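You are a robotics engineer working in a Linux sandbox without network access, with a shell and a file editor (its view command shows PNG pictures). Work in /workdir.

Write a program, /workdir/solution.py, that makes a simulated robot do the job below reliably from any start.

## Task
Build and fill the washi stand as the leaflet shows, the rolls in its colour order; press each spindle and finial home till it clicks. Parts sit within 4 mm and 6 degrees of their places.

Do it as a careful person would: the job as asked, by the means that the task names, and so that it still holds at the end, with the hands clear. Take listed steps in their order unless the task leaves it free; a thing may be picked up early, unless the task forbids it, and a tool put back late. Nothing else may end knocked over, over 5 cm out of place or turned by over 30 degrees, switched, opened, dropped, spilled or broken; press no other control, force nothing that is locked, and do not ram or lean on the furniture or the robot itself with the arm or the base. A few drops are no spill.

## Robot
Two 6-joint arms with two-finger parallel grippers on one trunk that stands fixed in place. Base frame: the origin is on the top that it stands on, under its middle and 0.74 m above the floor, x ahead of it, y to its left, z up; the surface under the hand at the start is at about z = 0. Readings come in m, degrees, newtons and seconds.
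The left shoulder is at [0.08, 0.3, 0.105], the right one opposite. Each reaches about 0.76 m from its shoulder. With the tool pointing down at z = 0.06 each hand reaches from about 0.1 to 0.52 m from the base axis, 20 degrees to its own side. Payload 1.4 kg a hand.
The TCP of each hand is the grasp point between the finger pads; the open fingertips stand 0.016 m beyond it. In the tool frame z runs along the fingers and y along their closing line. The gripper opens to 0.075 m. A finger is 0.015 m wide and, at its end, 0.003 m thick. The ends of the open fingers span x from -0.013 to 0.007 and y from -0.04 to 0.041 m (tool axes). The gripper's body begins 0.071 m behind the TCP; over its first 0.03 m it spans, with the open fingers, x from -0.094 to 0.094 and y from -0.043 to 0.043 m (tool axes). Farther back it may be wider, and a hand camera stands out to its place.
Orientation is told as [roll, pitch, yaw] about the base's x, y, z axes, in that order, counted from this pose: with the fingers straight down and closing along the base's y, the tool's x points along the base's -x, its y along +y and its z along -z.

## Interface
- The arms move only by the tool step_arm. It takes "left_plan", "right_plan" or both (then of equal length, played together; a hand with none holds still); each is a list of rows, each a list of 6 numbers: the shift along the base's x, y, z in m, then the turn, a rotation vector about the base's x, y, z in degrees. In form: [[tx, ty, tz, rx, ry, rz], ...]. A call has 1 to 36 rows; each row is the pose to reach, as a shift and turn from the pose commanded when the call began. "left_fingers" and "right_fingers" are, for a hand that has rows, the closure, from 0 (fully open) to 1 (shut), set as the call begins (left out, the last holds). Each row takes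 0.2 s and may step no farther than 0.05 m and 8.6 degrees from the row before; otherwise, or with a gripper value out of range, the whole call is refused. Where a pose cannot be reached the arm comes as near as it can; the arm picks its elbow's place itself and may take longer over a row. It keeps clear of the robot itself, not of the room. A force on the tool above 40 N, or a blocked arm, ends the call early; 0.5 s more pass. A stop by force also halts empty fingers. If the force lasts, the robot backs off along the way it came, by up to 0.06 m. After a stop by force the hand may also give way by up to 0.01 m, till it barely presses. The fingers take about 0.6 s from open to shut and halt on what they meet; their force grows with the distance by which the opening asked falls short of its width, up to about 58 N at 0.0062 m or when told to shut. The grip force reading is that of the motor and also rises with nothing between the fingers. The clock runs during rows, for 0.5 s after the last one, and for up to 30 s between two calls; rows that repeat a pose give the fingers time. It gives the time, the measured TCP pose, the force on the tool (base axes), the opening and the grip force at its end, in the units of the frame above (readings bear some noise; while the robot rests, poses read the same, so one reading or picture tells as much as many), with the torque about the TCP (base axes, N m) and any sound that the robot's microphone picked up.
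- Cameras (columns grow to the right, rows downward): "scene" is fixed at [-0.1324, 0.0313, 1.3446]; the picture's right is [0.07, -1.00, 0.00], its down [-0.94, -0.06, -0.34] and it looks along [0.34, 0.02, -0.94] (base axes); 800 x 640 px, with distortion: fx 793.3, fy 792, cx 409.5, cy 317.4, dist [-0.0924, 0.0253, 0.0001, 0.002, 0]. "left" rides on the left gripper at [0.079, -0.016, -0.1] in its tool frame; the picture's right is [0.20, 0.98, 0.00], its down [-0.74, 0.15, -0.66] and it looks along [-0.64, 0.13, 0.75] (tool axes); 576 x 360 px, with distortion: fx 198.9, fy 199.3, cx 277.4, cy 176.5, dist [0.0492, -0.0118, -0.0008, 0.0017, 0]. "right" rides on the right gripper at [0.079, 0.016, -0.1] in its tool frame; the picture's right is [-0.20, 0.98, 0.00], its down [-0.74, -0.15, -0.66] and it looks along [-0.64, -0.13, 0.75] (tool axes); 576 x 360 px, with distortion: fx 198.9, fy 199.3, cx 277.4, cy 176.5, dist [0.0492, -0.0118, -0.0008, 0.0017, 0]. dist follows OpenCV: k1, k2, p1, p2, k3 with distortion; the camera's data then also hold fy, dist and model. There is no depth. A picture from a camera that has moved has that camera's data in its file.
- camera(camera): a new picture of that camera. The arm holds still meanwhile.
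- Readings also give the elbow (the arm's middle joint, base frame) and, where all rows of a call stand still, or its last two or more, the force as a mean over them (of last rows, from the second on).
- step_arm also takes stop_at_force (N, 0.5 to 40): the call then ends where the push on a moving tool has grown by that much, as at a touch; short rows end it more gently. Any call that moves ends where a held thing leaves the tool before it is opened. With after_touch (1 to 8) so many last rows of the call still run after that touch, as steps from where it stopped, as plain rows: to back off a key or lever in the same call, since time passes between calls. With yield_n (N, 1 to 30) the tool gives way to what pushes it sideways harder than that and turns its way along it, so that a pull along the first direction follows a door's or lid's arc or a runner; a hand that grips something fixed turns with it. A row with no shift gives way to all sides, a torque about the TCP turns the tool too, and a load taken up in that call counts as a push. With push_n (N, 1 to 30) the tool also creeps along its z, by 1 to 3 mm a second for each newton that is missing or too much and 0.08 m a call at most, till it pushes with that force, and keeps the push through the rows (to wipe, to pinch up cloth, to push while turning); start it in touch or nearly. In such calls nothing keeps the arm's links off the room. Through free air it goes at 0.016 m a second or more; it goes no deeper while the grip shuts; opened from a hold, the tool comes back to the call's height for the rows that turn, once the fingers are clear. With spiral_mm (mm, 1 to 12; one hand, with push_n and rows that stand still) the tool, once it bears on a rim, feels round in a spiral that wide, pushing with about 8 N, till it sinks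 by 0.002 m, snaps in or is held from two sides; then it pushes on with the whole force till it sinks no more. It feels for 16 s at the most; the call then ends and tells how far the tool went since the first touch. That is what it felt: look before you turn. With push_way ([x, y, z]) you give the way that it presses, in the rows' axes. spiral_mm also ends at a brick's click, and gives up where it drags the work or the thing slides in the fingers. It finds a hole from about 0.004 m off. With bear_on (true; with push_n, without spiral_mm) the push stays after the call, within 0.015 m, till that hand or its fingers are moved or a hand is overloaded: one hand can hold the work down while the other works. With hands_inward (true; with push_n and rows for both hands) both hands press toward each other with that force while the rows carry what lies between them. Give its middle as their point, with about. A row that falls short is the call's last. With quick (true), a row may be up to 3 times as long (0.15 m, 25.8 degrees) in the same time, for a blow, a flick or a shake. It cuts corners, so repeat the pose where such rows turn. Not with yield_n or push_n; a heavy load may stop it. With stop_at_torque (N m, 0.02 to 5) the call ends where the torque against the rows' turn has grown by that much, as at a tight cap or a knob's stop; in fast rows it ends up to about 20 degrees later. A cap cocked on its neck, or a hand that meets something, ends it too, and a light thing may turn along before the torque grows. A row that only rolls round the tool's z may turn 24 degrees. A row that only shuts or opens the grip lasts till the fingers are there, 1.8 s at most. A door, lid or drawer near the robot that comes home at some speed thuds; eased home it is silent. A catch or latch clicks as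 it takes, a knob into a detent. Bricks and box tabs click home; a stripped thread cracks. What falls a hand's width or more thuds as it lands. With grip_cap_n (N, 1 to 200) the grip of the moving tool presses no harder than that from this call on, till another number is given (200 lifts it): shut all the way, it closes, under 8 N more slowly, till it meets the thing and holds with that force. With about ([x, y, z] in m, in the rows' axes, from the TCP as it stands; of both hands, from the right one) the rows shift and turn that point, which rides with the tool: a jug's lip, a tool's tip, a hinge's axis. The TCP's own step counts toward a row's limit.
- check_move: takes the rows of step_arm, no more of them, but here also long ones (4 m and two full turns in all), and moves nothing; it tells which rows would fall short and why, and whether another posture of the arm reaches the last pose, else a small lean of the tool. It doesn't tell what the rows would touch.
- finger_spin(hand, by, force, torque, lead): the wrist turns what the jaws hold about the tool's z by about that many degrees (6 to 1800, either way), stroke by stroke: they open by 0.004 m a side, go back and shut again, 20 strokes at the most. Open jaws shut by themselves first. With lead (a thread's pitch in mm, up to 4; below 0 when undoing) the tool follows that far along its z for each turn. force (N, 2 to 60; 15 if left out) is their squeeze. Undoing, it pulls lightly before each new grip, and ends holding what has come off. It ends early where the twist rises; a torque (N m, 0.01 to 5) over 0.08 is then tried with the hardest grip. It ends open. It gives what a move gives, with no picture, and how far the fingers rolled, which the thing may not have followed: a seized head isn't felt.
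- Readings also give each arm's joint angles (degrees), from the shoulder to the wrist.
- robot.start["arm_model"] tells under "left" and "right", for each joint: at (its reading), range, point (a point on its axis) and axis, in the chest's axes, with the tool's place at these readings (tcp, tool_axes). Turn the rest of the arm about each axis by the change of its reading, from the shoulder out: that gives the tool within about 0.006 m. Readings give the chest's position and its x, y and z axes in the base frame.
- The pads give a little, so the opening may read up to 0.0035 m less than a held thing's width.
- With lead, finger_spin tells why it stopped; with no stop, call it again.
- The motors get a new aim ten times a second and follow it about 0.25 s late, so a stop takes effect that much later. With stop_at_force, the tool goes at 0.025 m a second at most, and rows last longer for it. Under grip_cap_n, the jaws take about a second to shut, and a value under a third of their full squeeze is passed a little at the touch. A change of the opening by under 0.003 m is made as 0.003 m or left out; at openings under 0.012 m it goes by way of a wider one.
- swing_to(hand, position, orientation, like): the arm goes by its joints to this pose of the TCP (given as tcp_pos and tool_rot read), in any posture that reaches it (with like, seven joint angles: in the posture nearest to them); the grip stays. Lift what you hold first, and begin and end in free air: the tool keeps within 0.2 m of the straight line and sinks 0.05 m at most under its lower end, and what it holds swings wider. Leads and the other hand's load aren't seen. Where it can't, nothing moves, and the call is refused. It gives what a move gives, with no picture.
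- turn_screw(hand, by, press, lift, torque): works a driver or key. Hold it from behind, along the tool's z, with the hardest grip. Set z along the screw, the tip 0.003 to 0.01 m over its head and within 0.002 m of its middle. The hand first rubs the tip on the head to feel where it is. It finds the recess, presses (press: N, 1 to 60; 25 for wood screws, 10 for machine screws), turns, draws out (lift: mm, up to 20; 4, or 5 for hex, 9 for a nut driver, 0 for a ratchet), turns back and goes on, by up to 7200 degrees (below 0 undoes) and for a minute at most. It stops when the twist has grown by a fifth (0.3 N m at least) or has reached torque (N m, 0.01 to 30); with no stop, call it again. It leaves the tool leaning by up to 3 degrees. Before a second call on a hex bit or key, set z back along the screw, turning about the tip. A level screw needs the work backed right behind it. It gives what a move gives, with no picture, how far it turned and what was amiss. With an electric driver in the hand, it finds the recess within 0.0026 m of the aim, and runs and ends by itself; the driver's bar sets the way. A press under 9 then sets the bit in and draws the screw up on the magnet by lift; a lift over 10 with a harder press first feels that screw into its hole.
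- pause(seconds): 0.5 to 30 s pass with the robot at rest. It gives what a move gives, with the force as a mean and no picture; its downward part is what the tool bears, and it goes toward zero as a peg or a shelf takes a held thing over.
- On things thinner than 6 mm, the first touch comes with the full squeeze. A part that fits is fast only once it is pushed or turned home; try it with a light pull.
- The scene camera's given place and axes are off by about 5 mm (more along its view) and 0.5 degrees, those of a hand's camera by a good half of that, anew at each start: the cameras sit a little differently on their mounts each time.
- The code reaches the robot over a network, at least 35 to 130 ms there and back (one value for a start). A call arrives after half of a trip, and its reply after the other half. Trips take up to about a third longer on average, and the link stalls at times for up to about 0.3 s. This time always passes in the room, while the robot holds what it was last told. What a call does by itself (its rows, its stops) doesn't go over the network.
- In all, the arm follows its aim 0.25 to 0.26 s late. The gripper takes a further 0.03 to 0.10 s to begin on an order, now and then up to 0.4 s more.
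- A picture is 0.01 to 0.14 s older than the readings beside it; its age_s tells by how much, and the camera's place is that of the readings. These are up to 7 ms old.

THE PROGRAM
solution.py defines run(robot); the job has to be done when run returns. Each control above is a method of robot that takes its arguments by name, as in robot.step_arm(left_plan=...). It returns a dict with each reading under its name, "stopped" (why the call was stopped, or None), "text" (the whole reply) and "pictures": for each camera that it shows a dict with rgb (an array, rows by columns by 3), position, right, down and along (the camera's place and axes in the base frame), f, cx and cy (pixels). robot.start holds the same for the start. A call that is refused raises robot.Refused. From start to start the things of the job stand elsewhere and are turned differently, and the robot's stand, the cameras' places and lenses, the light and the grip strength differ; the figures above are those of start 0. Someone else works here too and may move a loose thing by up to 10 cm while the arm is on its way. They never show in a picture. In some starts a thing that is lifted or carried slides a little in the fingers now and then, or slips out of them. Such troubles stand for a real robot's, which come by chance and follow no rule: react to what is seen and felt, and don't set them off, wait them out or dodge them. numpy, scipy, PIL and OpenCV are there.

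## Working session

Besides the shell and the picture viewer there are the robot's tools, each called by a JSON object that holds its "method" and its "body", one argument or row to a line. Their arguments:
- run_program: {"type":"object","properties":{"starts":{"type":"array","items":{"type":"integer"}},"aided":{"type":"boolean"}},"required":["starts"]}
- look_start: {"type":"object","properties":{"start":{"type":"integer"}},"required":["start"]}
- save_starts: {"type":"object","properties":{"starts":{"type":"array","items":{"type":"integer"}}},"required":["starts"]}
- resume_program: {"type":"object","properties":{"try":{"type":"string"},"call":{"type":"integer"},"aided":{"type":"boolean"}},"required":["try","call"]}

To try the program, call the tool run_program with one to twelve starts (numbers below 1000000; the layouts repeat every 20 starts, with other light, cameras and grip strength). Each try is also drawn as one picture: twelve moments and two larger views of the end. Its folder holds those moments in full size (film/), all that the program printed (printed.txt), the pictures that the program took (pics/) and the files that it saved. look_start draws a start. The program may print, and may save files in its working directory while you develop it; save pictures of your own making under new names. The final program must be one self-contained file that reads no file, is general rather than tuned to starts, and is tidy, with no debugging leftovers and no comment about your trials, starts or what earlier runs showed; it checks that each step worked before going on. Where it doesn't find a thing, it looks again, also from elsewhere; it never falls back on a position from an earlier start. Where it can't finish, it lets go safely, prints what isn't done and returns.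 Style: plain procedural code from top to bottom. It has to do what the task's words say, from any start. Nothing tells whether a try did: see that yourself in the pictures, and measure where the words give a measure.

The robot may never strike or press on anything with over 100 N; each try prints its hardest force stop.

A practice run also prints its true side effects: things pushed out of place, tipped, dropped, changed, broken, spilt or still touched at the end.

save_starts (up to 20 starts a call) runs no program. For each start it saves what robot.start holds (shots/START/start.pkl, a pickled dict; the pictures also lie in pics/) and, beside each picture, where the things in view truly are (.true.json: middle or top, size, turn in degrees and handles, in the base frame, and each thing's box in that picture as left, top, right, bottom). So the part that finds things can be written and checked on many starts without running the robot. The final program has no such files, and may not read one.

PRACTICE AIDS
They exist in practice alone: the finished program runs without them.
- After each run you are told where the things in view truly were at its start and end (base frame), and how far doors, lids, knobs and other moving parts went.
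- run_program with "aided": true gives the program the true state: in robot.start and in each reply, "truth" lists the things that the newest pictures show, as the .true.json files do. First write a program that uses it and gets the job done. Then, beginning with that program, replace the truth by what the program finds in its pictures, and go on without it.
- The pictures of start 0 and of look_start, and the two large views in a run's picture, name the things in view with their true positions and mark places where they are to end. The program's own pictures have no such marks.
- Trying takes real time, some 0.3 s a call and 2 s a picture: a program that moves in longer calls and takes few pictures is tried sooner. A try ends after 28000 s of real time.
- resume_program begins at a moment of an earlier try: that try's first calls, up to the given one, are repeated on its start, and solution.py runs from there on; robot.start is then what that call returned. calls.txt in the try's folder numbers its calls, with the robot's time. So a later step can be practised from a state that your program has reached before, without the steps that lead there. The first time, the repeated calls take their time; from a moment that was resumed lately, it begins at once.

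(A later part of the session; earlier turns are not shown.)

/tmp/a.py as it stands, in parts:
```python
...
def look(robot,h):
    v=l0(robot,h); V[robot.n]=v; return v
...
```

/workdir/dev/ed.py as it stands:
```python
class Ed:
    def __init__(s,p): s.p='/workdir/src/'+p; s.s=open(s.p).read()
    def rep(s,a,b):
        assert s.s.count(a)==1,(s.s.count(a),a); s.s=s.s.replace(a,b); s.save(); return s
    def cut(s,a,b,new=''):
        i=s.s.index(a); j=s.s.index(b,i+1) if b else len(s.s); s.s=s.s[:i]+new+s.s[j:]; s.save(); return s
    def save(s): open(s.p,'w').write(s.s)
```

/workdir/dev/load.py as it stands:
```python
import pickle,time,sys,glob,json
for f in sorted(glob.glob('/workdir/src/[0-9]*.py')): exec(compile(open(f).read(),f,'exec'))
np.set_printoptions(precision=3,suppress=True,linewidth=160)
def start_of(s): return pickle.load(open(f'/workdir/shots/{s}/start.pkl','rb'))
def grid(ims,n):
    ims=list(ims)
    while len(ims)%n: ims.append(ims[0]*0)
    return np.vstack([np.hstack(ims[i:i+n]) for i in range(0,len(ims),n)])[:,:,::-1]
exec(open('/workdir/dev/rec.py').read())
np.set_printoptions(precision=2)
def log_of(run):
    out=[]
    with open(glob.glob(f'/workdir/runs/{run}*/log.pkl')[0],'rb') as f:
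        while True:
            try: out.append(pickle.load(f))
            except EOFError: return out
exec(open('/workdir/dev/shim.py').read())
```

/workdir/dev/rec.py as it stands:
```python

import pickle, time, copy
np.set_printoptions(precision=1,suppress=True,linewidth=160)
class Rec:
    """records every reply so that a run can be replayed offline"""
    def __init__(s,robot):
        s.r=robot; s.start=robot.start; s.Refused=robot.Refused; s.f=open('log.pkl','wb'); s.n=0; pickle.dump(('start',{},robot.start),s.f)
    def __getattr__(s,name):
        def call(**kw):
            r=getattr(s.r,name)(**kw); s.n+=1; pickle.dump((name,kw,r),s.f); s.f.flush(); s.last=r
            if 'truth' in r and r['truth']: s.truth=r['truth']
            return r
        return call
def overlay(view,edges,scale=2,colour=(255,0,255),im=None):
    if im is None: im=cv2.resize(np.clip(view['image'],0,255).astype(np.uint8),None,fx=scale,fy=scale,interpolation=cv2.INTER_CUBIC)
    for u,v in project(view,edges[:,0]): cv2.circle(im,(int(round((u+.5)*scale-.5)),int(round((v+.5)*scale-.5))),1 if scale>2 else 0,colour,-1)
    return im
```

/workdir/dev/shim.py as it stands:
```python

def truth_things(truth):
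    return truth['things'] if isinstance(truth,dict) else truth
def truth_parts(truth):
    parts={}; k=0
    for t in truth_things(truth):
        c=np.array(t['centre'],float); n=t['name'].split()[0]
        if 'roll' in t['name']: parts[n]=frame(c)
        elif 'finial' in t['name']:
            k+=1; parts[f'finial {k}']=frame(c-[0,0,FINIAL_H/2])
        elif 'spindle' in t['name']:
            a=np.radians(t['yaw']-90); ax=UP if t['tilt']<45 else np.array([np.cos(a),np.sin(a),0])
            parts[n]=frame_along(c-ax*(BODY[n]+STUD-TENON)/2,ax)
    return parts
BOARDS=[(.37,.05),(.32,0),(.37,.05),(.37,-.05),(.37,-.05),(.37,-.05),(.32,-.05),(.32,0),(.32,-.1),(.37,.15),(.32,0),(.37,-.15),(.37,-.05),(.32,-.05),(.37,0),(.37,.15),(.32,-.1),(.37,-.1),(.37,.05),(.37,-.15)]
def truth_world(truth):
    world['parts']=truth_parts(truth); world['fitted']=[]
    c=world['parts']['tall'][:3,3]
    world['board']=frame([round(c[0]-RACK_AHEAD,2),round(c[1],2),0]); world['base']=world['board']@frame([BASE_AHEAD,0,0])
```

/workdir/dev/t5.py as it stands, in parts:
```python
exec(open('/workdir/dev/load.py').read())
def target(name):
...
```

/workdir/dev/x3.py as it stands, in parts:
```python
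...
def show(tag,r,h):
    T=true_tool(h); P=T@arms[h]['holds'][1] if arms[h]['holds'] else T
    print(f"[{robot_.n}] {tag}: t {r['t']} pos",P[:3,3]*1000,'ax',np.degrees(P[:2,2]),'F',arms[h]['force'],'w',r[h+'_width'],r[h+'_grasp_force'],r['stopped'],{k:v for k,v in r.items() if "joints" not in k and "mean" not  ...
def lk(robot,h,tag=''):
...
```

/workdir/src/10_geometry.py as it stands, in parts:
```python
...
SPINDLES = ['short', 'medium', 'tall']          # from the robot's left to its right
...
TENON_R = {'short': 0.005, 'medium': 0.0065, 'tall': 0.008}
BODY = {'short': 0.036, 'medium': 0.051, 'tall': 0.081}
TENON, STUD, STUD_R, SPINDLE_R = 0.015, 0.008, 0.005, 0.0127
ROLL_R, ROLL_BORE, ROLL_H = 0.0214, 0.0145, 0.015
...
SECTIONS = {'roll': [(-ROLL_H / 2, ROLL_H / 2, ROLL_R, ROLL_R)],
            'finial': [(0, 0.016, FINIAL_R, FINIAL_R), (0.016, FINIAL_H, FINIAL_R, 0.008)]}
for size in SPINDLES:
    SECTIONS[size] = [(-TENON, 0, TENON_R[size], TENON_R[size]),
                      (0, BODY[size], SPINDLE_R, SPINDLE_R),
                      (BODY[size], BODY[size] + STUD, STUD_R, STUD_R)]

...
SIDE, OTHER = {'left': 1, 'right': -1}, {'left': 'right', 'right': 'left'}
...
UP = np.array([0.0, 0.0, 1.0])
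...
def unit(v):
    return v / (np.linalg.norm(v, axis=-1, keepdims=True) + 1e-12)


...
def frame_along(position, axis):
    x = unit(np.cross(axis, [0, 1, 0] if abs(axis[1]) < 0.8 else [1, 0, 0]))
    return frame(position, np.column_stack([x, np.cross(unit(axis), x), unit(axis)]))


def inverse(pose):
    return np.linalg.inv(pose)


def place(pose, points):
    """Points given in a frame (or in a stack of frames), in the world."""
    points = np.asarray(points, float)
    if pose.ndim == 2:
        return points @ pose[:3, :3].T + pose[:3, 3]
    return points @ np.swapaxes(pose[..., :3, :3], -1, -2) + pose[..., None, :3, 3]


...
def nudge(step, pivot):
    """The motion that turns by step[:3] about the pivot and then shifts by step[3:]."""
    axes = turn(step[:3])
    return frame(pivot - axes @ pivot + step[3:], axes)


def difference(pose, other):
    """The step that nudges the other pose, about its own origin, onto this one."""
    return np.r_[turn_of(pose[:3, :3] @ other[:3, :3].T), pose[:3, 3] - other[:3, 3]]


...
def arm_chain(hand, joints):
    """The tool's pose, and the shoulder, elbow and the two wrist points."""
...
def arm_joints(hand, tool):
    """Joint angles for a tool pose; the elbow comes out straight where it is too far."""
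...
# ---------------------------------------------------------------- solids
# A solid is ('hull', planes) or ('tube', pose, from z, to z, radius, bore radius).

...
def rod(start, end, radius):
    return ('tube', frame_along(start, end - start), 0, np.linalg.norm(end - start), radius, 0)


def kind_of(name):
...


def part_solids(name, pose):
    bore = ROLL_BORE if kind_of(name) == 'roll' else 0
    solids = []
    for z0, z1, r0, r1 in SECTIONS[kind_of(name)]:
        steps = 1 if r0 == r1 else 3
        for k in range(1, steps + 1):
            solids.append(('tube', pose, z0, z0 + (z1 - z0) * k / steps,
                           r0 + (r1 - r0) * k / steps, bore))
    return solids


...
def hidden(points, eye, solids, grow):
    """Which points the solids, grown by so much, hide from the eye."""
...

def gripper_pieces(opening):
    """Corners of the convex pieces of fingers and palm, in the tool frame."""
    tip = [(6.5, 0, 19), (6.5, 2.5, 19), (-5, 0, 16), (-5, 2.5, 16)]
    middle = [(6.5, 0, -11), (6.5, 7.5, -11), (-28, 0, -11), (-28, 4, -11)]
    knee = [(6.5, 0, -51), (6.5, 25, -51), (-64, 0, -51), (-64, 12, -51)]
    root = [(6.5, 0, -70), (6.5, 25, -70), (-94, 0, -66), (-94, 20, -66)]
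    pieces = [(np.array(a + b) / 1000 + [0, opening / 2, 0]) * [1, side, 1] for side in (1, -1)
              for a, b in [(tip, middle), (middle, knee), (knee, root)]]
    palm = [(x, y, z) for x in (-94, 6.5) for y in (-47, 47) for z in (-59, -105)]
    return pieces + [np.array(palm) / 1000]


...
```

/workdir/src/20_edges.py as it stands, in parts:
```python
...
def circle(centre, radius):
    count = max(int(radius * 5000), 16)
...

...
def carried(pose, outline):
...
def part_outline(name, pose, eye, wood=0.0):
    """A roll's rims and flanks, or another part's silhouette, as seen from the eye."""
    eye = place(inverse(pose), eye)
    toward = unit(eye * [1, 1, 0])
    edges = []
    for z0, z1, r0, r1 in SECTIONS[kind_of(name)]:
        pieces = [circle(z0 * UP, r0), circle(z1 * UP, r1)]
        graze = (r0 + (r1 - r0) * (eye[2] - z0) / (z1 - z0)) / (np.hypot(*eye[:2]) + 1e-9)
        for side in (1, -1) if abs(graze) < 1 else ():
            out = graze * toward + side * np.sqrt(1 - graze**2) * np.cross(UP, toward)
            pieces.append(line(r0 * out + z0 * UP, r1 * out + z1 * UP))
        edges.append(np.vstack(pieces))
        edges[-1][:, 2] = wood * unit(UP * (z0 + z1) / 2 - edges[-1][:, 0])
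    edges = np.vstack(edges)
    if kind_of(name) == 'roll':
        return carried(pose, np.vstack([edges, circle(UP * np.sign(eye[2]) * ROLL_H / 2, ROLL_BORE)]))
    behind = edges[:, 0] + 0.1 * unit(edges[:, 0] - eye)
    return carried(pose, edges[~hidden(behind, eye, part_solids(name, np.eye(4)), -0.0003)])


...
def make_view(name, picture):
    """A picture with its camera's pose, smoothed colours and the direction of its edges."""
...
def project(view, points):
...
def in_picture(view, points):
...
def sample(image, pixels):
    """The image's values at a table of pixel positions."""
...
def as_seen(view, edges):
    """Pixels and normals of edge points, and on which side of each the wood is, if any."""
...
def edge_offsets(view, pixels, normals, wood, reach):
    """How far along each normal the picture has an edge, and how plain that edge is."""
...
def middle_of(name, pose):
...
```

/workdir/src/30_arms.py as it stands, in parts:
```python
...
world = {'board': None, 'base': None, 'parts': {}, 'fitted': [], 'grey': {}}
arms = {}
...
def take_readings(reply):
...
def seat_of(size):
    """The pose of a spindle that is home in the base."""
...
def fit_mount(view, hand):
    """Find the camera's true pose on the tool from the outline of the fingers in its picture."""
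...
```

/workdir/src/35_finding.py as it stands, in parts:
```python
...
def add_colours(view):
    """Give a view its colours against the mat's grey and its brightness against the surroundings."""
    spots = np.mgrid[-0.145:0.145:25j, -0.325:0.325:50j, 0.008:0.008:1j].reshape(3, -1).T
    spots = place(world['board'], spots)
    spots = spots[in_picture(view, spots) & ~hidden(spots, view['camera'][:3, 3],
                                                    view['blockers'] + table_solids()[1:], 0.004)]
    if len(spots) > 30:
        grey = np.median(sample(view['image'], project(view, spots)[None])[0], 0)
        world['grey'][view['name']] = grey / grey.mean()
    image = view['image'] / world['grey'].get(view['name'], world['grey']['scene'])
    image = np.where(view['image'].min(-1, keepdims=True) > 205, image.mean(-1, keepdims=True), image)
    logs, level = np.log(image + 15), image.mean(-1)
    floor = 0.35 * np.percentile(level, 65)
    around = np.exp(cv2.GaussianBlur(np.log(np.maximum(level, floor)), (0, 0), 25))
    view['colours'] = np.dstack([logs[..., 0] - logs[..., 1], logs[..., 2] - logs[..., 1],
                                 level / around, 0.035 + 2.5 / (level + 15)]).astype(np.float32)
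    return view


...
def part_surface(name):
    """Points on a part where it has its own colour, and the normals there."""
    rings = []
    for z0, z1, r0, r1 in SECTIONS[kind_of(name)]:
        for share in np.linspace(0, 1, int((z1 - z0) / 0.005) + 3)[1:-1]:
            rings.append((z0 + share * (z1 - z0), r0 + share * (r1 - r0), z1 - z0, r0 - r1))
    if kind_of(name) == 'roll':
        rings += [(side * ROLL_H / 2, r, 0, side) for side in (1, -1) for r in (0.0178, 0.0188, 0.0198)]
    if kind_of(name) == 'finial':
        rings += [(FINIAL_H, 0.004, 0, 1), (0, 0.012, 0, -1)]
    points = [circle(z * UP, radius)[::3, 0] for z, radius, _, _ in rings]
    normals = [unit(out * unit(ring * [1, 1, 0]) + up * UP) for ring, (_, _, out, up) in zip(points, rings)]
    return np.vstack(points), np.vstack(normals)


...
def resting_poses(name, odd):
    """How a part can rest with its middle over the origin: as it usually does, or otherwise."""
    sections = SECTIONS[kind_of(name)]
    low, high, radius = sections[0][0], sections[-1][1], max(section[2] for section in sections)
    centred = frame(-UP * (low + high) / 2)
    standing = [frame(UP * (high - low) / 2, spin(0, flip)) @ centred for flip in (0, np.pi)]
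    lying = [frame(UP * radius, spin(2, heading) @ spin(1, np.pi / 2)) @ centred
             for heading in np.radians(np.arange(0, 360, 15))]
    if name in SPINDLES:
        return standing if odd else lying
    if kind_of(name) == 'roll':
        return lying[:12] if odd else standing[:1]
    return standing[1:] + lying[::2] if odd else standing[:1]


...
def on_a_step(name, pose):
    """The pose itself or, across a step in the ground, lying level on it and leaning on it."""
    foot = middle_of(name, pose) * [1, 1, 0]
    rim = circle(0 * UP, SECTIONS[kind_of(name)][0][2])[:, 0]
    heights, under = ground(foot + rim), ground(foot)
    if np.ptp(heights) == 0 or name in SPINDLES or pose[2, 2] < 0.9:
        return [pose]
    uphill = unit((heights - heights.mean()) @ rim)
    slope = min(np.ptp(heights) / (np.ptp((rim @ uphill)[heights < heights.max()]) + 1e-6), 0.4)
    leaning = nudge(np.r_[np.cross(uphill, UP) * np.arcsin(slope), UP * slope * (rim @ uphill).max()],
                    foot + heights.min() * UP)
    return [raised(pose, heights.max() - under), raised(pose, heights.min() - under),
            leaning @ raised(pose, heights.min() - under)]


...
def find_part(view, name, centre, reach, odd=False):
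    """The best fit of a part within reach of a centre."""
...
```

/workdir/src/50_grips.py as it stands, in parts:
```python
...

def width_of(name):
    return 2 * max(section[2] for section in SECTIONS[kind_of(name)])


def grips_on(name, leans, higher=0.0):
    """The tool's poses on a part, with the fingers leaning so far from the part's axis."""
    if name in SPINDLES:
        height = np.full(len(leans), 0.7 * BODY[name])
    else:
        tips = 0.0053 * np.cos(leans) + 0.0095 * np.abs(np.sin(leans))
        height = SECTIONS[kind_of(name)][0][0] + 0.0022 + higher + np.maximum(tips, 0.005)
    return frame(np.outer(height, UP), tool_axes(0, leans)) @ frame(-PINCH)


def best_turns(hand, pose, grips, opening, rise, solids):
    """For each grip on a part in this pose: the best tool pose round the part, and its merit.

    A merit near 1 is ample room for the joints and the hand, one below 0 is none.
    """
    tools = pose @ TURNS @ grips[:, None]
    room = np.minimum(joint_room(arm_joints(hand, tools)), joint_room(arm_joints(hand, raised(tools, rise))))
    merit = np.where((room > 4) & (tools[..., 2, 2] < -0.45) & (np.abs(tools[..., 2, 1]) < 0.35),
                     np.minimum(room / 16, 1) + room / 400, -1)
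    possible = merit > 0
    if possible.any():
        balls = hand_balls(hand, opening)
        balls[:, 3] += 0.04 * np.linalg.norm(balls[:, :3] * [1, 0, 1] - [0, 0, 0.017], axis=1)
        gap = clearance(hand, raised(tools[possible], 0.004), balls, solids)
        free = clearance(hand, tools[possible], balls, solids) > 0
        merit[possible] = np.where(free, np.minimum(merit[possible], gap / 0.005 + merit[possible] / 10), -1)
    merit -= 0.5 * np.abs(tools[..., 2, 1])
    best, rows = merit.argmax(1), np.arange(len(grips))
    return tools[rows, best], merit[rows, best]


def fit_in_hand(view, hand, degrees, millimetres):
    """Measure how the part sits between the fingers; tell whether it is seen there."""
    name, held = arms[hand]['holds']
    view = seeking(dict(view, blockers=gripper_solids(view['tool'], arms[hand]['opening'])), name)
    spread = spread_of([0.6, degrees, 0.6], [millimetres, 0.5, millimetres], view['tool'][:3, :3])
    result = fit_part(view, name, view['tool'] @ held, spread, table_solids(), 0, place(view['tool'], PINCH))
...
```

View /workdir/v/a.png

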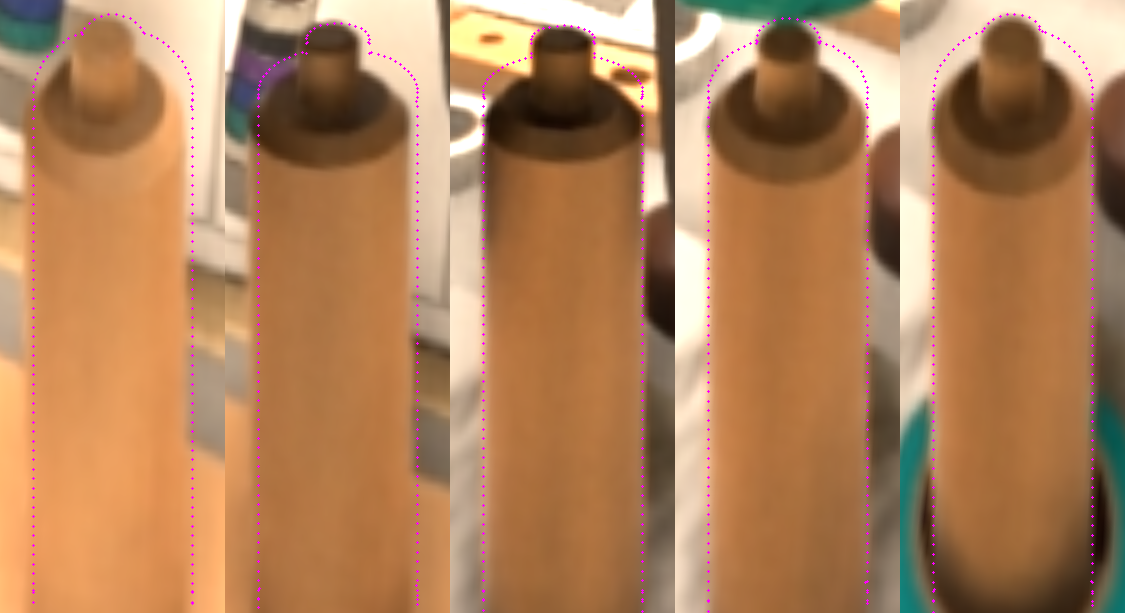

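```bash
cd /workdir && cat > /tmp/b.py <<'EOF'
exec(open('/workdir/dev/load.py').read())
V,W=pickle.load(open('/tmp/V.pkl','rb')); world.update(W)
from scipy.optimize import least_squares
P0=seat_of('tall')
def ring_fit(v,P,z,r,sol):
    x=np.array([z,r,0.])
    for it in range(6):
        eye=place(inverse(P),v['camera'][:3,3]); side=unit(np.cross(UP,eye))
        def pts(x): return carried(P,circle(x[0]*UP+x[2]*side,r)*1+0)
        C=circle(0*UP,r); 
        def E(x):
            e=C.copy(); e[:,0]=e[:,0]*x[1]/r+x[0]*UP+x[2]*side; return carried(P,e)
        e=E(x); ok=~hidden(e[:,0],v['camera'][:3,3],sol,-0.0008)&~hidden(e[:,0],v['camera'][:3,3],v['blockers'],0.001)
        px,n,w=as_seen(v,e[ok]); off,pl=edge_offsets(v,px,n,w,1.5)
        J=np.stack([((project(v,E(x+1e-5*d)[ok,0])-px)*n).sum(1)/1e-5 for d in np.eye(3)],1)
        wt=pl/(1+(off/.6)**2)**2; x=x+np.linalg.solve(J.T@(wt[:,None]*J)+np.eye(3)*1e5,J.T@(wt*off))
    return x*1000,round(wt.sum())
sol=[('tube',P0,0,0.076,0.0127,0),('tube',P0,0,0.080,0.0102,0),('tube',P0,0,0.088,0.0049,0)]
for k in (52,55,57,67,70,81):
    v=V[k]
    if not in_picture(v,place(P0,[[0,0,.08]]))[0]: continue
    print(k,*[ring_fit(v,P0,z,r,sol) for z,r in ((0.076,0.0127),(0.080,0.0102),(0.0885,0.0047))],round(np.linalg.norm(v['camera'][:3,3]-place(P0,[0,0,.08])),3))
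EOF
python3 /tmp/b.py; cat > /tmp/c.py <<'EOF'
exec(open('/workdir/dev/load.py').read())
V,W=pickle.load(open('/tmp/V.pkl','rb'))
ims=[cv2.resize(np.clip(V[k]['image'][a:a+70,b:b+70],0,255).astype(np.uint8),None,fx=5,fy=5,interpolation=cv2.INTER_CUBIC)[::-1,::-1] for k,a,b in ((20,40,235),(22,40,235),(22,110,205))]
cv2.imwrite('v/a.png',grid(ims,3))
EOF
python3 /tmp/c.py
```

```text
52 (array([76.35, 12.73,  0.06]), 39) (array([79.5 ,  9.86,  0.11]), 26) (array([88.52,  4.93,  0.03]), 13) 0.128
67 (array([75.99, 12.7 , -0.13]), 46) (array([79.21,  9.77, -0.14]), 39) (array([88.1 ,  4.83, -0.02]), 12) 0.157Traceback (most recent call last):
  File "/tmp/b.py", line 22, in <module>
    print(k,*[ring_fit(v,P0,z,r,sol) for z,r in ((0.076,0.0127),(0.080,0.0102),(0.0885,0.0047))],round(np.linalg.norm(v['camera'][:3,3]-place(P0,[0,0,.08])),3))
              ~~~~~~~~^^^^^^^^^^^^^^
  File "/tmp/b.py", line 14, in ring_fit
    px,n,w=as_seen(v,e[ok]); off,pl=edge_offsets(v,px,n,w,1.5)
                                    ~~~~~~~~~~~~^^^^^^^^^^^^^^
  File "/workdir/src/20_edges.py", line 160, in edge_offsets
    colours, woods = (sum(sample(view[layer], across + k * along) for k in (-1, 0, 1)) / 3
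    ^^^^^^^^^^^^^^
  File "/workdir/src/20_edges.py", line 160, in <genexpr>
    colours, woods = (sum(sample(view[layer], across + k * along) for k in (-1, 0, 1)) / 3
                      ~~~^^^^^^^^^^^^^^^^^^^^^^^^^^^^^^^^^^^^^^^^^^^^^^^^^^^^^^^^^^^^^
  File "/workdir/src/20_edges.py", line 160, in <genexpr>
    colours, woods = (sum(sample(view[layer], across + k * along) for k in (-1, 0, 1)) / 3
                          ~~~~~~^^^^^^^^^^^^^^^^^^^^^^^^^^^^^^^^^
  File "/workdir/src/20_edges.py", line 119, in sample
    return cv2.remap(image, pixels[..., 0], pixels[..., 1], cv2.INTER_LINEAR,
           ~~~~~~~~~^^^^^^^^^^^^^^^^^^^^^^^^^^^^^^^^^^^^^^^^^^^^^^^^^^^^^^^^^
                     borderMode=cv2.BORDER_REPLICATE)
                     ^^^^^^^^^^^^^^^^^^^^^^^^^^^^^^^^
cv2.error: OpenCV(4.12.0) /io/opencv/modules/imgproc/src/imgwarp.cpp:1703: error: (-215:Assertion failed) !_map1.empty() in function 'remap'
```

View /workdir/v/a.png

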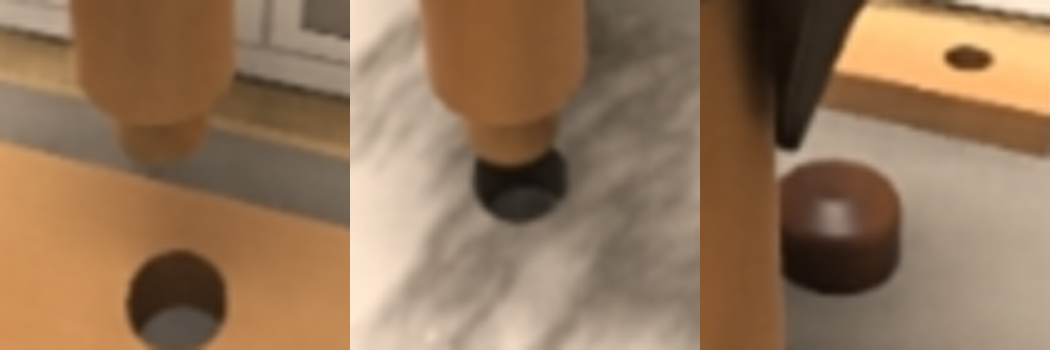

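```bash
cd /workdir && cat > /tmp/e.py <<'EOF'
exec(open('/workdir/dev/ed.py').read())
e=Ed('10_geometry.py')
e.rep("BODY = {'short': 0.036, 'medium': 0.051, 'tall': 0.081}","BODY = {'short': 0.035, 'medium': 0.05, 'tall': 0.08}")
e.rep("0.015, 0.008, 0.005, 0.0127","0.015, 0.009, 0.005, 0.0127")
e.rep('''                      (0, BODY[size], SPINDLE_R, SPINDLE_R),
''','''                      (0, BODY[size] - 0.004, SPINDLE_R, SPINDLE_R),
                      (BODY[size] - 0.004, BODY[size], SPINDLE_R, 0.0097),
''')
EOF
python3 /tmp/e.py; cat > dev/t2.py <<'EOF'
exec(open('/workdir/dev/load.py').read())
def replay(run):
    L=log_of(run); arms.clear(); take_readings(L[0][2]); truth_world(L[0][2]['truth']); world['grey']={'scene':np.ones(3)}
    for h in SIDE: fit_mount(make_view(h,L[0][2]['pictures'][h]),h)
    for i,(n,k,r) in enumerate(L):
        if i==0: continue
        if n!='camera': take_readings(r); continue
        h=k['camera']
        if h=='scene': continue
        class R: camera=lambda s,camera: r
        v=look(R(),h); v['n']=i; yield h,v
if __name__=='__main__':
  out=[]
  for s in sys.argv[1:]:
    for h,v in replay(f'006_start{s}'):
        aim=place(v['tool'],[0,0,0.08]); name=min(world['parts'],key=lambda n:np.linalg.norm(middle_of(n,world['parts'][n])-aim))
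        d=np.linalg.norm(middle_of(name,world['parts'][name])-aim)
        print(s,h,v['n'],v['result']['count'],round(v['result']['share'],2),name if d<0.015 else '')
        if d<0.015: out.append((s,h,name,{k:x for k,x in v.items() if k!='result'},copy.deepcopy(world)))
  pickle.dump([o for o in out if kind_of(o[2])!='roll'],open('/tmp/close.pkl','wb'))
EOF
python3 dev/t2.py 20 21 27 29 | awk '{printf "%s | ", $0} END {print ""}' | cut -c1-3500
```

```text
20 left 4 225 0.81  | 20 left 6 578 0.83  | 20 left 8 666 0.83  | 20 left 10 609 0.85  | 20 left 12 707 0.82  | 20 left 14 110 0.97 finial 2 | 20 left 16 517 0.81 purple | 20 left 18 490 0.84 blue | 20 left 20 600 0.81 pink | 20 left 22 444 0.9 yellow | 20 left 24 409 0.82 medium | 20 left 26 313 0.82 white | 20 left 28 152 0.97 red | 20 left 30 359 0.92 finial 1 | 20 right 32 263 0.54  | 20 right 34 611 0.69  | 20 right 36 506 0.75  | 20 right 38 570 0.7  | 20 right 40 500 0.73  | 20 right 42 314 0.81 finial 2 | 20 right 44 319 0.83 purple | 20 right 46 552 0.77 teal | 20 right 48 454 0.8 finial 3 | 20 right 50 291 0.86 short | 20 right 52 480 0.77 green | 20 right 54 285 0.82 orange | 20 right 56 100 0.95 black | 21 left 4 174 0.8  | 21 left 6 586 0.84  | 21 left 8 651 0.84  | 21 left 10 579 0.78  | 21 left 12 648 0.76  | 21 left 14 524 0.79  | 21 left 16 360 0.96 yellow | 21 left 18 481 0.7 finial 3 | 21 left 20 414 0.89 white | 21 left 22 424 0.85 teal | 21 left 24 144 1.0 finial 1 | 21 left 26 149 0.96 red | 21 left 28 155 0.97 blue | 21 right 30 206 0.59  | 21 right 32 493 0.68  | 21 right 34 507 0.67  | 21 right 36 417 0.76  | 21 right 38 534 0.6  | 21 right 40 26 1.0  | 21 right 42 189 0.87 yellow | 21 right 44 438 0.81 orange | 21 right 46 478 0.76 finial 2 | 21 right 48 427 0.68 finial 3 | 21 right 50 392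 0.69 pink | 21 right 52 388 0.7 green | 21 right 54 252 0.78 purple | 27 left 4 180 0.81  | 27 left 6 544 0.85  | 27 left 8 665 0.85  | 27 left 10 548 0.83  | 27 left 12 628 0.76  | 27 left 14 538 0.9 orange | 27 left 16 474 0.83 finial 3 | 27 left 18 490 0.73 medium | 27 left 20 426 0.79 short | 27 left 22 420 0.8 blue | 27 left 24 345 0.81 teal | 27 left 26 294 0.73 red | 27 left 28 152 0.99 finial 1 | 27 left 30 262 0.68 yellow | 27 right 32 252 0.69  | 27 right 34 619 0.85  | 27 right 36 687 0.76  | 27 right 38 466 0.74  | 27 right 40 625 0.66  | 27 right 42 304 0.8 orange | 27 right 44 663 0.62 finial 3 | 27 right 46 482 0.81 white | 27 right 48 395 0.81 green | 27 right 50 379 0.64 pink | 27 right 52 259 0.74 black | 27 right 54 149 1.0 finial 2 | 29 left 4 156 0.96  | 29 left 6 543 0.8  | 29 left 8 655 0.88  | 29 left 10 549 0.8  | 29 left 12 582 0.74  | 29 left 14 174 0.99  | 29 left 16 443 0.81  | 29 left 18 616 0.81 pink | 29 left 20 519 0.89 red | 29 left 22 473 0.78 green | 29 left 24 541 0.84 short | 29 left 26 527 0.79 finial 3 | 29 left 28 380 0.81 white | 29 left 30 115 0.97 yellow | 29 right 32 252 0.63  | 29 right 34 583 0.67  | 29 right 36 594 0.81  | 29 right 38 562 0.65  | 29 right 40 551 0.78  | 29 right 42 288 0.83 purple | 29 right 44 486 0.76 blue | 29 right 46 582 0.75 pink | 29 right 48 376 0.88 medium | 29 right 50 275 0.99 finial 2 | 29 right 52 331 0.84 orange | 
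```

```bash
cd /workdir && cat > /tmp/a.py <<'EOF'
exec(open('/workdir/dev/load.py').read())
C=pickle.load(open('/tmp/close.pkl','rb'))
def rectify(v,name,P,zs,w,res):
    eye=place(inverse(P),v['camera'][:3,3]); side=unit(np.cross(UP,eye))
    z,r=np.mgrid[zs[1]:zs[0]:-res,-w:w:res]
    im=sample(v['image'],project(v,place(P,z[...,None]*UP+r[...,None]*side))); im=np.clip(im*230/np.percentile(im,97),0,255).astype(np.uint8)
    o=place(inverse(P),part_outline(name,P,v['camera'][:3,3])[:,0]); n=unit(eye*[1,1,0])
    q=eye+(o-eye)*((-eye@n)/((o-eye)@n))[:,None]
    for p in q: cv2.circle(im,(int(round((p@side+w)/res)),int(round((zs[1]-p[2])/res))),1,(255,0,255),-1)
    return im
ims=[];fs=[]
for s,h,name,v,W in C:
    world.update(W); t=time.time()
    f=find_part(v,name,middle_of(name,world['parts'][name]),0.05)
    print(s,h,name,round(f['score'],1),*( [round(f['merit'],2),round(f['colour'],2),round(f['share'],2),(middle_of(name,f['pose'])-middle_of(name,world['parts'][name]))*1000] if 'pose' in f else []),round(time.time()-t,1))
    if f['score']:
        if name in SPINDLES: ims.append(rectify(v,name,f['pose'],(-0.022,0.066),0.017,0.0002))
        else: fs.append(rectify(v,name,f['pose'],(-0.02,0.044),0.021,0.00025))
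a=np.hstack(ims); b=np.hstack(fs[:len(ims)]); w=min(a.shape[1],b.shape[1])
cv2.imwrite('v/a.png',np.vstack([a[:,:w],b[:,:w]])[:,:,::-1])
EOF
python3 /tmp/a.py
```

```text
20 left finial 2 35.2 0.88 0.85 0.97 [-1.7  -1.46 -0.07] 0.1
20 left medium 26.5 0.63 0.98 0.8 [ 0.22  0.41 -0.01] 0.2
20 left finial 1 26.4 0.71 0.87 0.68 [-1.66  0.49 -0.34] 0.1
20 right finial 2 24.7 0.69 0.81 0.89 [-2.09 -0.28 -0.21] 0.1
20 right finial 3 29.0 0.79 0.79 0.95 [-0.17  0.04 -0.19] 0.2
20 right short 29.3 0.69 0.97 0.81 [ 0.51 -0.07  0.05] 0.2
21 left finial 3 27.4 0.65 0.89 0.84 [0.14 0.08 0.13] 0.1
21 left finial 1 38.9 0.84 0.86 0.98 [ 0.34  0.17 -0.08] 0.2
21 right finial 2 38.9 0.81 0.94 0.7 [-0.3   0.41 -0.27] 0.3
21 right finial 3 27.1 0.67 0.96 0.76 [ 0.16  0.05 -0.17] 0.2
27 left finial 3 37.8 0.86 0.85 0.87 [ 0.15 -0.04 -0.45] 0.2
27 left medium 39.0 0.77 0.99 0.95 [ 0.98  0.69 -0.12] 0.2
27 left short 23.4 0.62 0.99 0.85 [-0.05 -0.19 -0.02] 0.4
27 left finial 1 29.1 0.87 0.88 0.91 [ 4.99  0.45 -5.26] 0.2
27 right finial 3 32.4 0.8 0.85 0.95 [ 0.08 -0.64 -0.06] 0.2
27 right finial 2 24.9 0.75 0.76 0.95 [ 0.17 -0.57 -0.27] 0.1
29 left short 23.1 0.63 0.96 0.78 [-0.09 -0.28 -0.14] 0.4
29 left finial 3 27.5 0.73 0.84 0.66 [ 0.07  0.19 -0.28] 0.1
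29 right medium 33.0 0.67 0.96 0.72 [ 0.25 -1.98 -0.1 ] 0.2
29 right finial 2 28.0 0.71 0.88 0.82 [-0.41 -0.43 -0.37] 0.1
```

View /workdir/v/a.png

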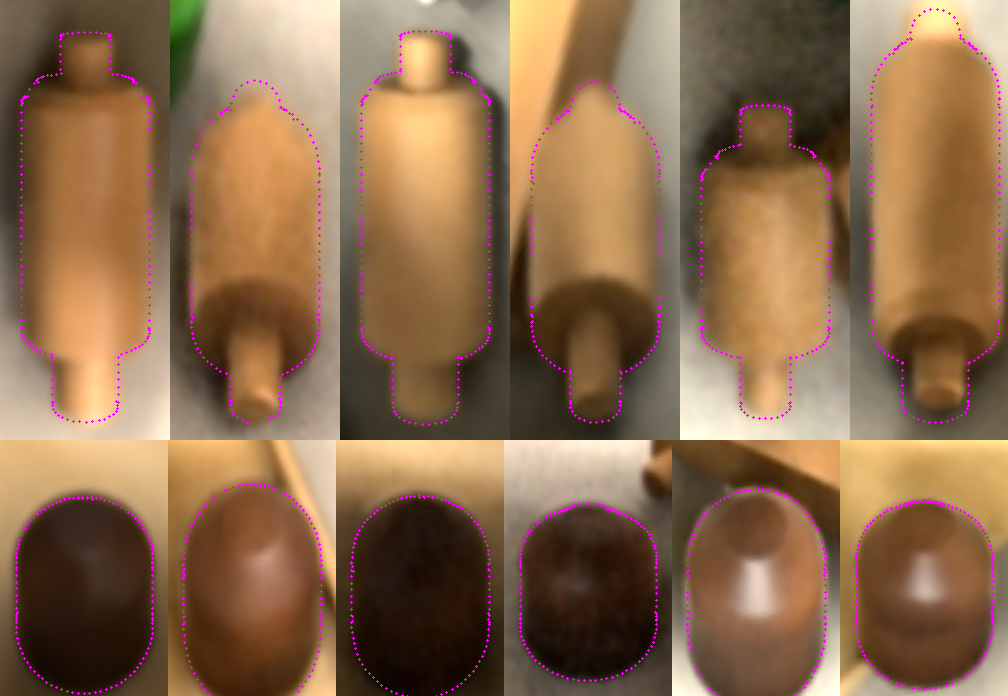

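```bash
cd /workdir && cat > /tmp/e.py <<'EOF'
exec(open('/workdir/dev/ed.py').read())
e=Ed('10_geometry.py')
e.rep("BODY = {'short': 0.035, 'medium': 0.05, 'tall': 0.08}","BODY = {'short': 0.034, 'medium': 0.049, 'tall': 0.079}")
e.rep("TENON, STUD, STUD_R, SPINDLE_R = 0.015, 0.009, 0.005, 0.0127","TENON, STUD, STUD_R, SPINDLE_R = 0.015, 0.01, 0.005, 0.0127")
e.cut("    SECTIONS[size] = [","\n# -----",'''    PROFILE = [(-TENON, TENON_R[size] - 0.0015), (0.0015 - TENON, TENON_R[size]), (0, TENON_R[size]),
               (0, SPINDLE_R), (BODY[size] - 0.003, SPINDLE_R), (BODY[size], SPINDLE_R - 0.003),
               (BODY[size], STUD_R), (BODY[size] + STUD - 0.001, STUD_R), (BODY[size] + STUD, STUD_R - 0.001)]
    SECTIONS[size] = [(z0, z1, r0, r1) for (z0, r0), (z1, r1) in zip(PROFILE, PROFILE[1:]) if z1 > z0]
''')
e.rep("# A solid is ('hull', planes) or ('tube', pose, from z, to z, radius, bore radius).","# A solid is ('hull', planes) or ('turned', pose, sections, bore radius).")
e.rep("return ('tube', frame_along(start, end - start), 0, np.linalg.norm(end - start), radius, 0)",
      "return ('turned', frame_along(start, end - start), [(0, np.linalg.norm(end - start), radius, radius)], 0)")
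e.cut("def part_solids(","def gripper_pieces(",'''def width_of(name):
    return 2 * max(section[2] for section in SECTIONS[kind_of(name)])


def part_solids(name, pose):
    return [('turned', pose, SECTIONS[kind_of(name)], ROLL_BORE if kind_of(name) == 'roll' else 0)]


def distance_to(points, solids):
    """For each point, about how far it lies outside the nearest solid."""
    nearest = np.full(points.shape[:-1], 1.0)
    for solid in solids:
        if solid[0] == 'hull':
            nearest = np.minimum(nearest, (points @ solid[1][:, :3].T + solid[1][:, 3]).max(-1))
            continue
        _, pose, sections, _ = solid
        local = (points - pose[:3, 3]) @ pose[:3, :3]
        out = np.hypot(local[..., 0], local[..., 1])
        for z0, z1, r0, r1 in sections:
            if z1 - z0 > 0.002:
                across, along = out - max(r0, r1), np.abs(local[..., 2] - (z0 + z1) / 2) - (z1 - z0) / 2
                nearest = np.minimum(nearest, np.where((across > 0) & (along > 0), np.hypot(across, along),
                                                       np.maximum(across, along)))
    return nearest


def hidden(points, eye, solids, grow):
    """Which points the solids, grown by so much, hide from the eye."""
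    covered = np.zeros(len(points), bool)
    for solid in solids:
        if solid[0] == 'hull':
            outside = points @ solid[1][:, :3].T + solid[1][:, 3] - grow
            rate = (eye - points) @ solid[1][:, :3].T + 1e-12
            enter = np.where(rate < 0, -outside / rate, 0).max(1, initial=0)
            leave = np.where(rate > 0, -outside / rate, 1).min(1, initial=1)
            covered |= enter < leave
            continue
        _, pose, sections, bore = solid
        start, way = (points - pose[:3, 3]) @ pose[:3, :3], (eye - points) @ pose[:3, :3] + 1e-9
        speed = np.hypot(way[:, 0], way[:, 1])
        nearest = -(start[:, :2] * way[:, :2]).sum(1) / speed**2
        miss = np.hypot(*(start + nearest[:, None] * way).T[:2])
        if not (miss < np.max(sections, 0)[2:].max() + grow).any():
            continue
        # Along each ray: where it enters and leaves a section's slab, and where it cuts deepest.
        z0, z1, r0, r1 = np.array(sections).T[..., None]
        ends = (np.array([z0 - grow * (z0 == z0[0]), z1 + grow * (z1 == z1[-1])]) - start[:, 2]) / way[:, 2]
        enter, leave = np.maximum(ends.min(0), 0), np.minimum(ends.max(0), 1)
        taper = (r1 - r0) / (z1 - z0)
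        widening = taper * way[:, 2]
        deepest = nearest + widening * miss / speed / np.sqrt(np.maximum(speed**2 - widening**2, 1e-14))
        along = np.array([enter, leave, np.clip(deepest, enter, leave)])
        out = np.hypot(miss, (along - nearest) * speed)
        within = out[2] < r0 + taper * (start[:, 2] + along[2] * way[:, 2] - z0) + grow
        covered |= ((enter < leave) & within & (out.max(0) > (bore - grow if bore else -1))).any(0)
    return covered


''')
e=Ed('50_grips.py')
e.cut("def width_of(","def grips_on(")
e=Ed('20_edges.py')
e.rep('''    edges = []
    for z0, z1, r0, r1 in SECTIONS[kind_of(name)]:
        pieces = [circle(z0 * UP, r0), circle(z1 * UP, r1)]
''','''    edges, rim = [], None
    for z0, z1, r0, r1 in SECTIONS[kind_of(name)]:
        pieces = [circle(z * UP, r) for z, r in [(z0, r0), (z1, r1)] if (z, r) != rim]
        rim = z1, r1
''')
e=Ed('35_finding.py')
e.rep("SECTIONS[kind_of(name)][0][2])[:, 0]","width_of(name) / 2)[:, 0]")
e.rep("sections[-1][1], max(section[2] for section in sections)","sections[-1][1], width_of(name) / 2")
e.rep("np.linspace(0, 1, int((z1 - z0) / 0.005) + 3)[1:-1]","np.linspace(0, 1, int((z1 - z0 + 0.003) / 0.005) + 2)[1:-1]")
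EOF
python3 /tmp/e.py; python3 dev/t2.py 20 21 27 29 >/dev/null; python3 /tmp/a.py | grep -v finial
cat > /tmp/k.py <<'EOF'
exec(open('/workdir/dev/load.py').read())
def jac(h,q):
    T=arm_chain(h,q)[0]; return np.column_stack([difference(arm_chain(h,q+1e-6*d)[0],T) for d in np.eye(6)])/1e-6
for run,h in (('007_start0','left'),('007_start4','right')):
    L=log_of(run); arms.clear(); take_readings(L[0][2]); cmd=arms[h]['read'].copy(); X=[];Y=[]
    for n,k,r in L[1:]:
        if n!='step_arm': continue
        if 'push_n' in k: break
        take_readings(r)
        if h+'_plan' in k:
            row=np.array(k[h+'_plan'][-1]); cmd=nudge(np.r_[np.radians(row[3:]),row[:3]],cmd[:3,3])@cmd
        q=arms[h]['joints']; W=np.r_[r[h+'_ft_torque'],r[h+'_wrist_force']]
        X.append(arm_joints(h,cmd)-q); Y.append(-jac(h,q).T@W)
    X=np.array(X);Y=np.array(Y)
    print(run); print(np.hstack([np.degrees(X),Y])[[3,5,7,9,11,13,15,-14,-12,-10,-8,-7,-6,-5,-4,-3,-2,-1]])
    print('K',[np.polyfit(X[-16:,j],Y[-16:,j],1)[0].round(1) for j in range(6)])
EOF
python3 /tmp/k.py
```

```text
20 left medium 30.9 0.69 0.98 0.84 [ 0.38 -0.29 -0.01] 0.2
20 right short 24.7 0.69 0.97 0.77 [-0.85  0.87  0.  ] 0.1
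27 left medium 35.6 0.74 0.98 0.99 [0.81 0.66 0.07] 0.1
27 left short 19.1 0.62 0.99 0.88 [-0.19  0.32  0.02] 0.2
29 left short 25.3 0.67 0.97 0.76 [-0.23 -0.21 -0.02] 0.2
29 right medium 28.9 0.67 0.97 0.91 [ 0.01 -0.38  0.  ] 0.1
007_start0
[[ 0.14 -0.26  0.34 -0.3   0.02  0.01  0.05  0.45  1.6   1.04  0.01  0.08]
 [-0.21  0.23 -0.11 -0.31  0.13 -0.02  0.   -0.46 -0.75 -0.36 -0.01  0.02]
 [ 0.11  0.1  -0.41  0.08  0.12 -0.09  0.06  0.62  1.11  0.82  0.04 -0.01]
 [ 0.01  0.08 -0.73  0.35  0.19  0.18 -0.2  -0.45  0.3   0.6  -0.08  0.02]
 [ 0.1   0.12 -0.36  0.01 -0.08  0.08  0.24  0.47  0.95  0.69  0.12  0.07]
 [ 0.14 -0.12  0.15 -0.35  0.05  0.03 -0.13 -1.62 -3.44 -2.99 -0.05 -0.07]
 [-0.03 -0.27 -0.08 -0.14  0.21  0.02 -0.12  0.11  0.57  0.45  0.02  0.02]
 [ 0.   -0.25  0.28 -0.4  -0.04  0.03  0.15  0.17  0.29  0.16  0.03 -0.01]
 [ 0.04 -0.01  0.7  -0.86  0.03  0.05  0.21  0.62  0.97  0.45  0.04  0.  ]
 [ 0.03  0.52  1.2  -1.48 -0.01  0.03  0.19  1.68  1.83  0.58  0.11  0.05]
 [ 0.03  1.41  1.16 -1.63  0.03 -0.   -0.08  2.78  2.01  0.01  0.    0.01]
 [-0.04  1.77  1.35 -1.87  0.09  0.02  0.2   2.55  1.78 -0.06  0.12  0.05]
 [ 0.05  2.22  1.34 -1.9   0.01  0.08 -0.07  3.17  2.09 -0.17  0.02  0.02]
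 [ 0.04  2.24  1.85 -2.23  0.1   0.06 -0.06  3.35  2.37 -0.03  0.    0.05]
 [ 0.01  2.53  1.95 -1.92  0.14  0.01  0.1   3.95  3.14  0.35  0.08  0.05]
 [ 0.07  2.6   2.25 -1.5  -0.    0.11 -0.3   4.21  3.3   0.32 -0.08 -0.04]
 [-0.07  2.72  2.18 -0.23  0.08  0.01 -0.53  4.27  3.19  0.23 -0.17 -0.03]
 [ 0.02  2.88  2.27  0.31 -0.03  0.05  0.31  4.18  3.26  0.36  0.17  0.07]]
K [np.float64(87.5), np.float64(73.4), np.float64(91.6), np.float64(0.9), np.float64(-10.1), np.float64(-12.7)]
007_start4
[[ 0.    0.    0.11 -0.15  0.2  -0.25  0.29  0.47  0.53  0.15  0.18  0.08]
 [-0.    0.02 -0.13 -0.05 -0.06  0.3  -0.13  0.01  0.11  0.08 -0.07 -0.03]
 [-0.12 -0.33  0.05 -0.26  0.1  -0.06 -0.15  0.35  0.95  0.81 -0.02 -0.06]
 [-0.02  0.18 -0.08 -0.14 -0.08  0.11 -0.05 -0.28 -0.28 -0.11 -0.03  0.02]
 [ 0.05  0.19 -0.71  0.39 -0.22 -0.09  0.01 -0.05  0.13  0.17  0.01  0.02]
 [ 0.03  0.57 -0.97  0.47 -0.2   0.07  0.14 -0.97 -1.18 -0.75  0.05  0.  ]
 [ 0.13 -0.02 -0.11 -0.25 -0.13 -0.06  0.32 -0.11 -0.01  0.11  0.17  0.04]
 [-0.15 -0.08  0.2  -0.14  0.24  0.04 -0.08  0.16  0.31  0.11 -0.05  0.03]
 [-0.08 -0.02  0.13 -0.22  0.26  0.01 -0.1   0.09  0.38  0.21 -0.05 -0.02]
 [-0.09 -0.    0.36 -0.17  0.3   0.08 -0.17  0.09  0.01 -0.08 -0.11 -0.05]
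 [-0.22  0.21  0.17 -0.09  0.44 -0.05 -0.    0.29  0.53  0.24 -0.02 -0.01]
 [-0.14  0.15  0.27 -0.23  0.41  0.04 -0.06  0.29  0.59  0.28 -0.03  0.02]
 [-0.16  0.29  0.72 -0.72  0.41  0.01 -0.01  1.38  2.05  0.62 -0.01  0.01]
 [-0.13  0.58  1.06 -1.13  0.38  0.03  0.03  1.86  2.42  0.58 -0.   -0.02]
 [-0.17  0.79  1.49 -1.69  0.39 -0.01 -0.01  1.95  2.6   0.63 -0.04  0.02]
 [-0.11  1.09  1.81 -2.11  0.34  0.04  0.09  2.58  2.97  0.39  0.02 -0.03]
 [-0.2   1.78  1.77 -2.25  0.43 -0.07  0.04  2.56  2.55  0.    0.02 -0.01]
 [-0.1   2.04  2.04 -2.99  0.31  0.03 -0.04  3.26  2.91 -0.16 -0.01 -0.02]]
K [np.float64(20.2), np.float64(90.6), np.float64(85.8), np.float64(-0.2), np.float64(3.2), np.float64(3.8)]
```

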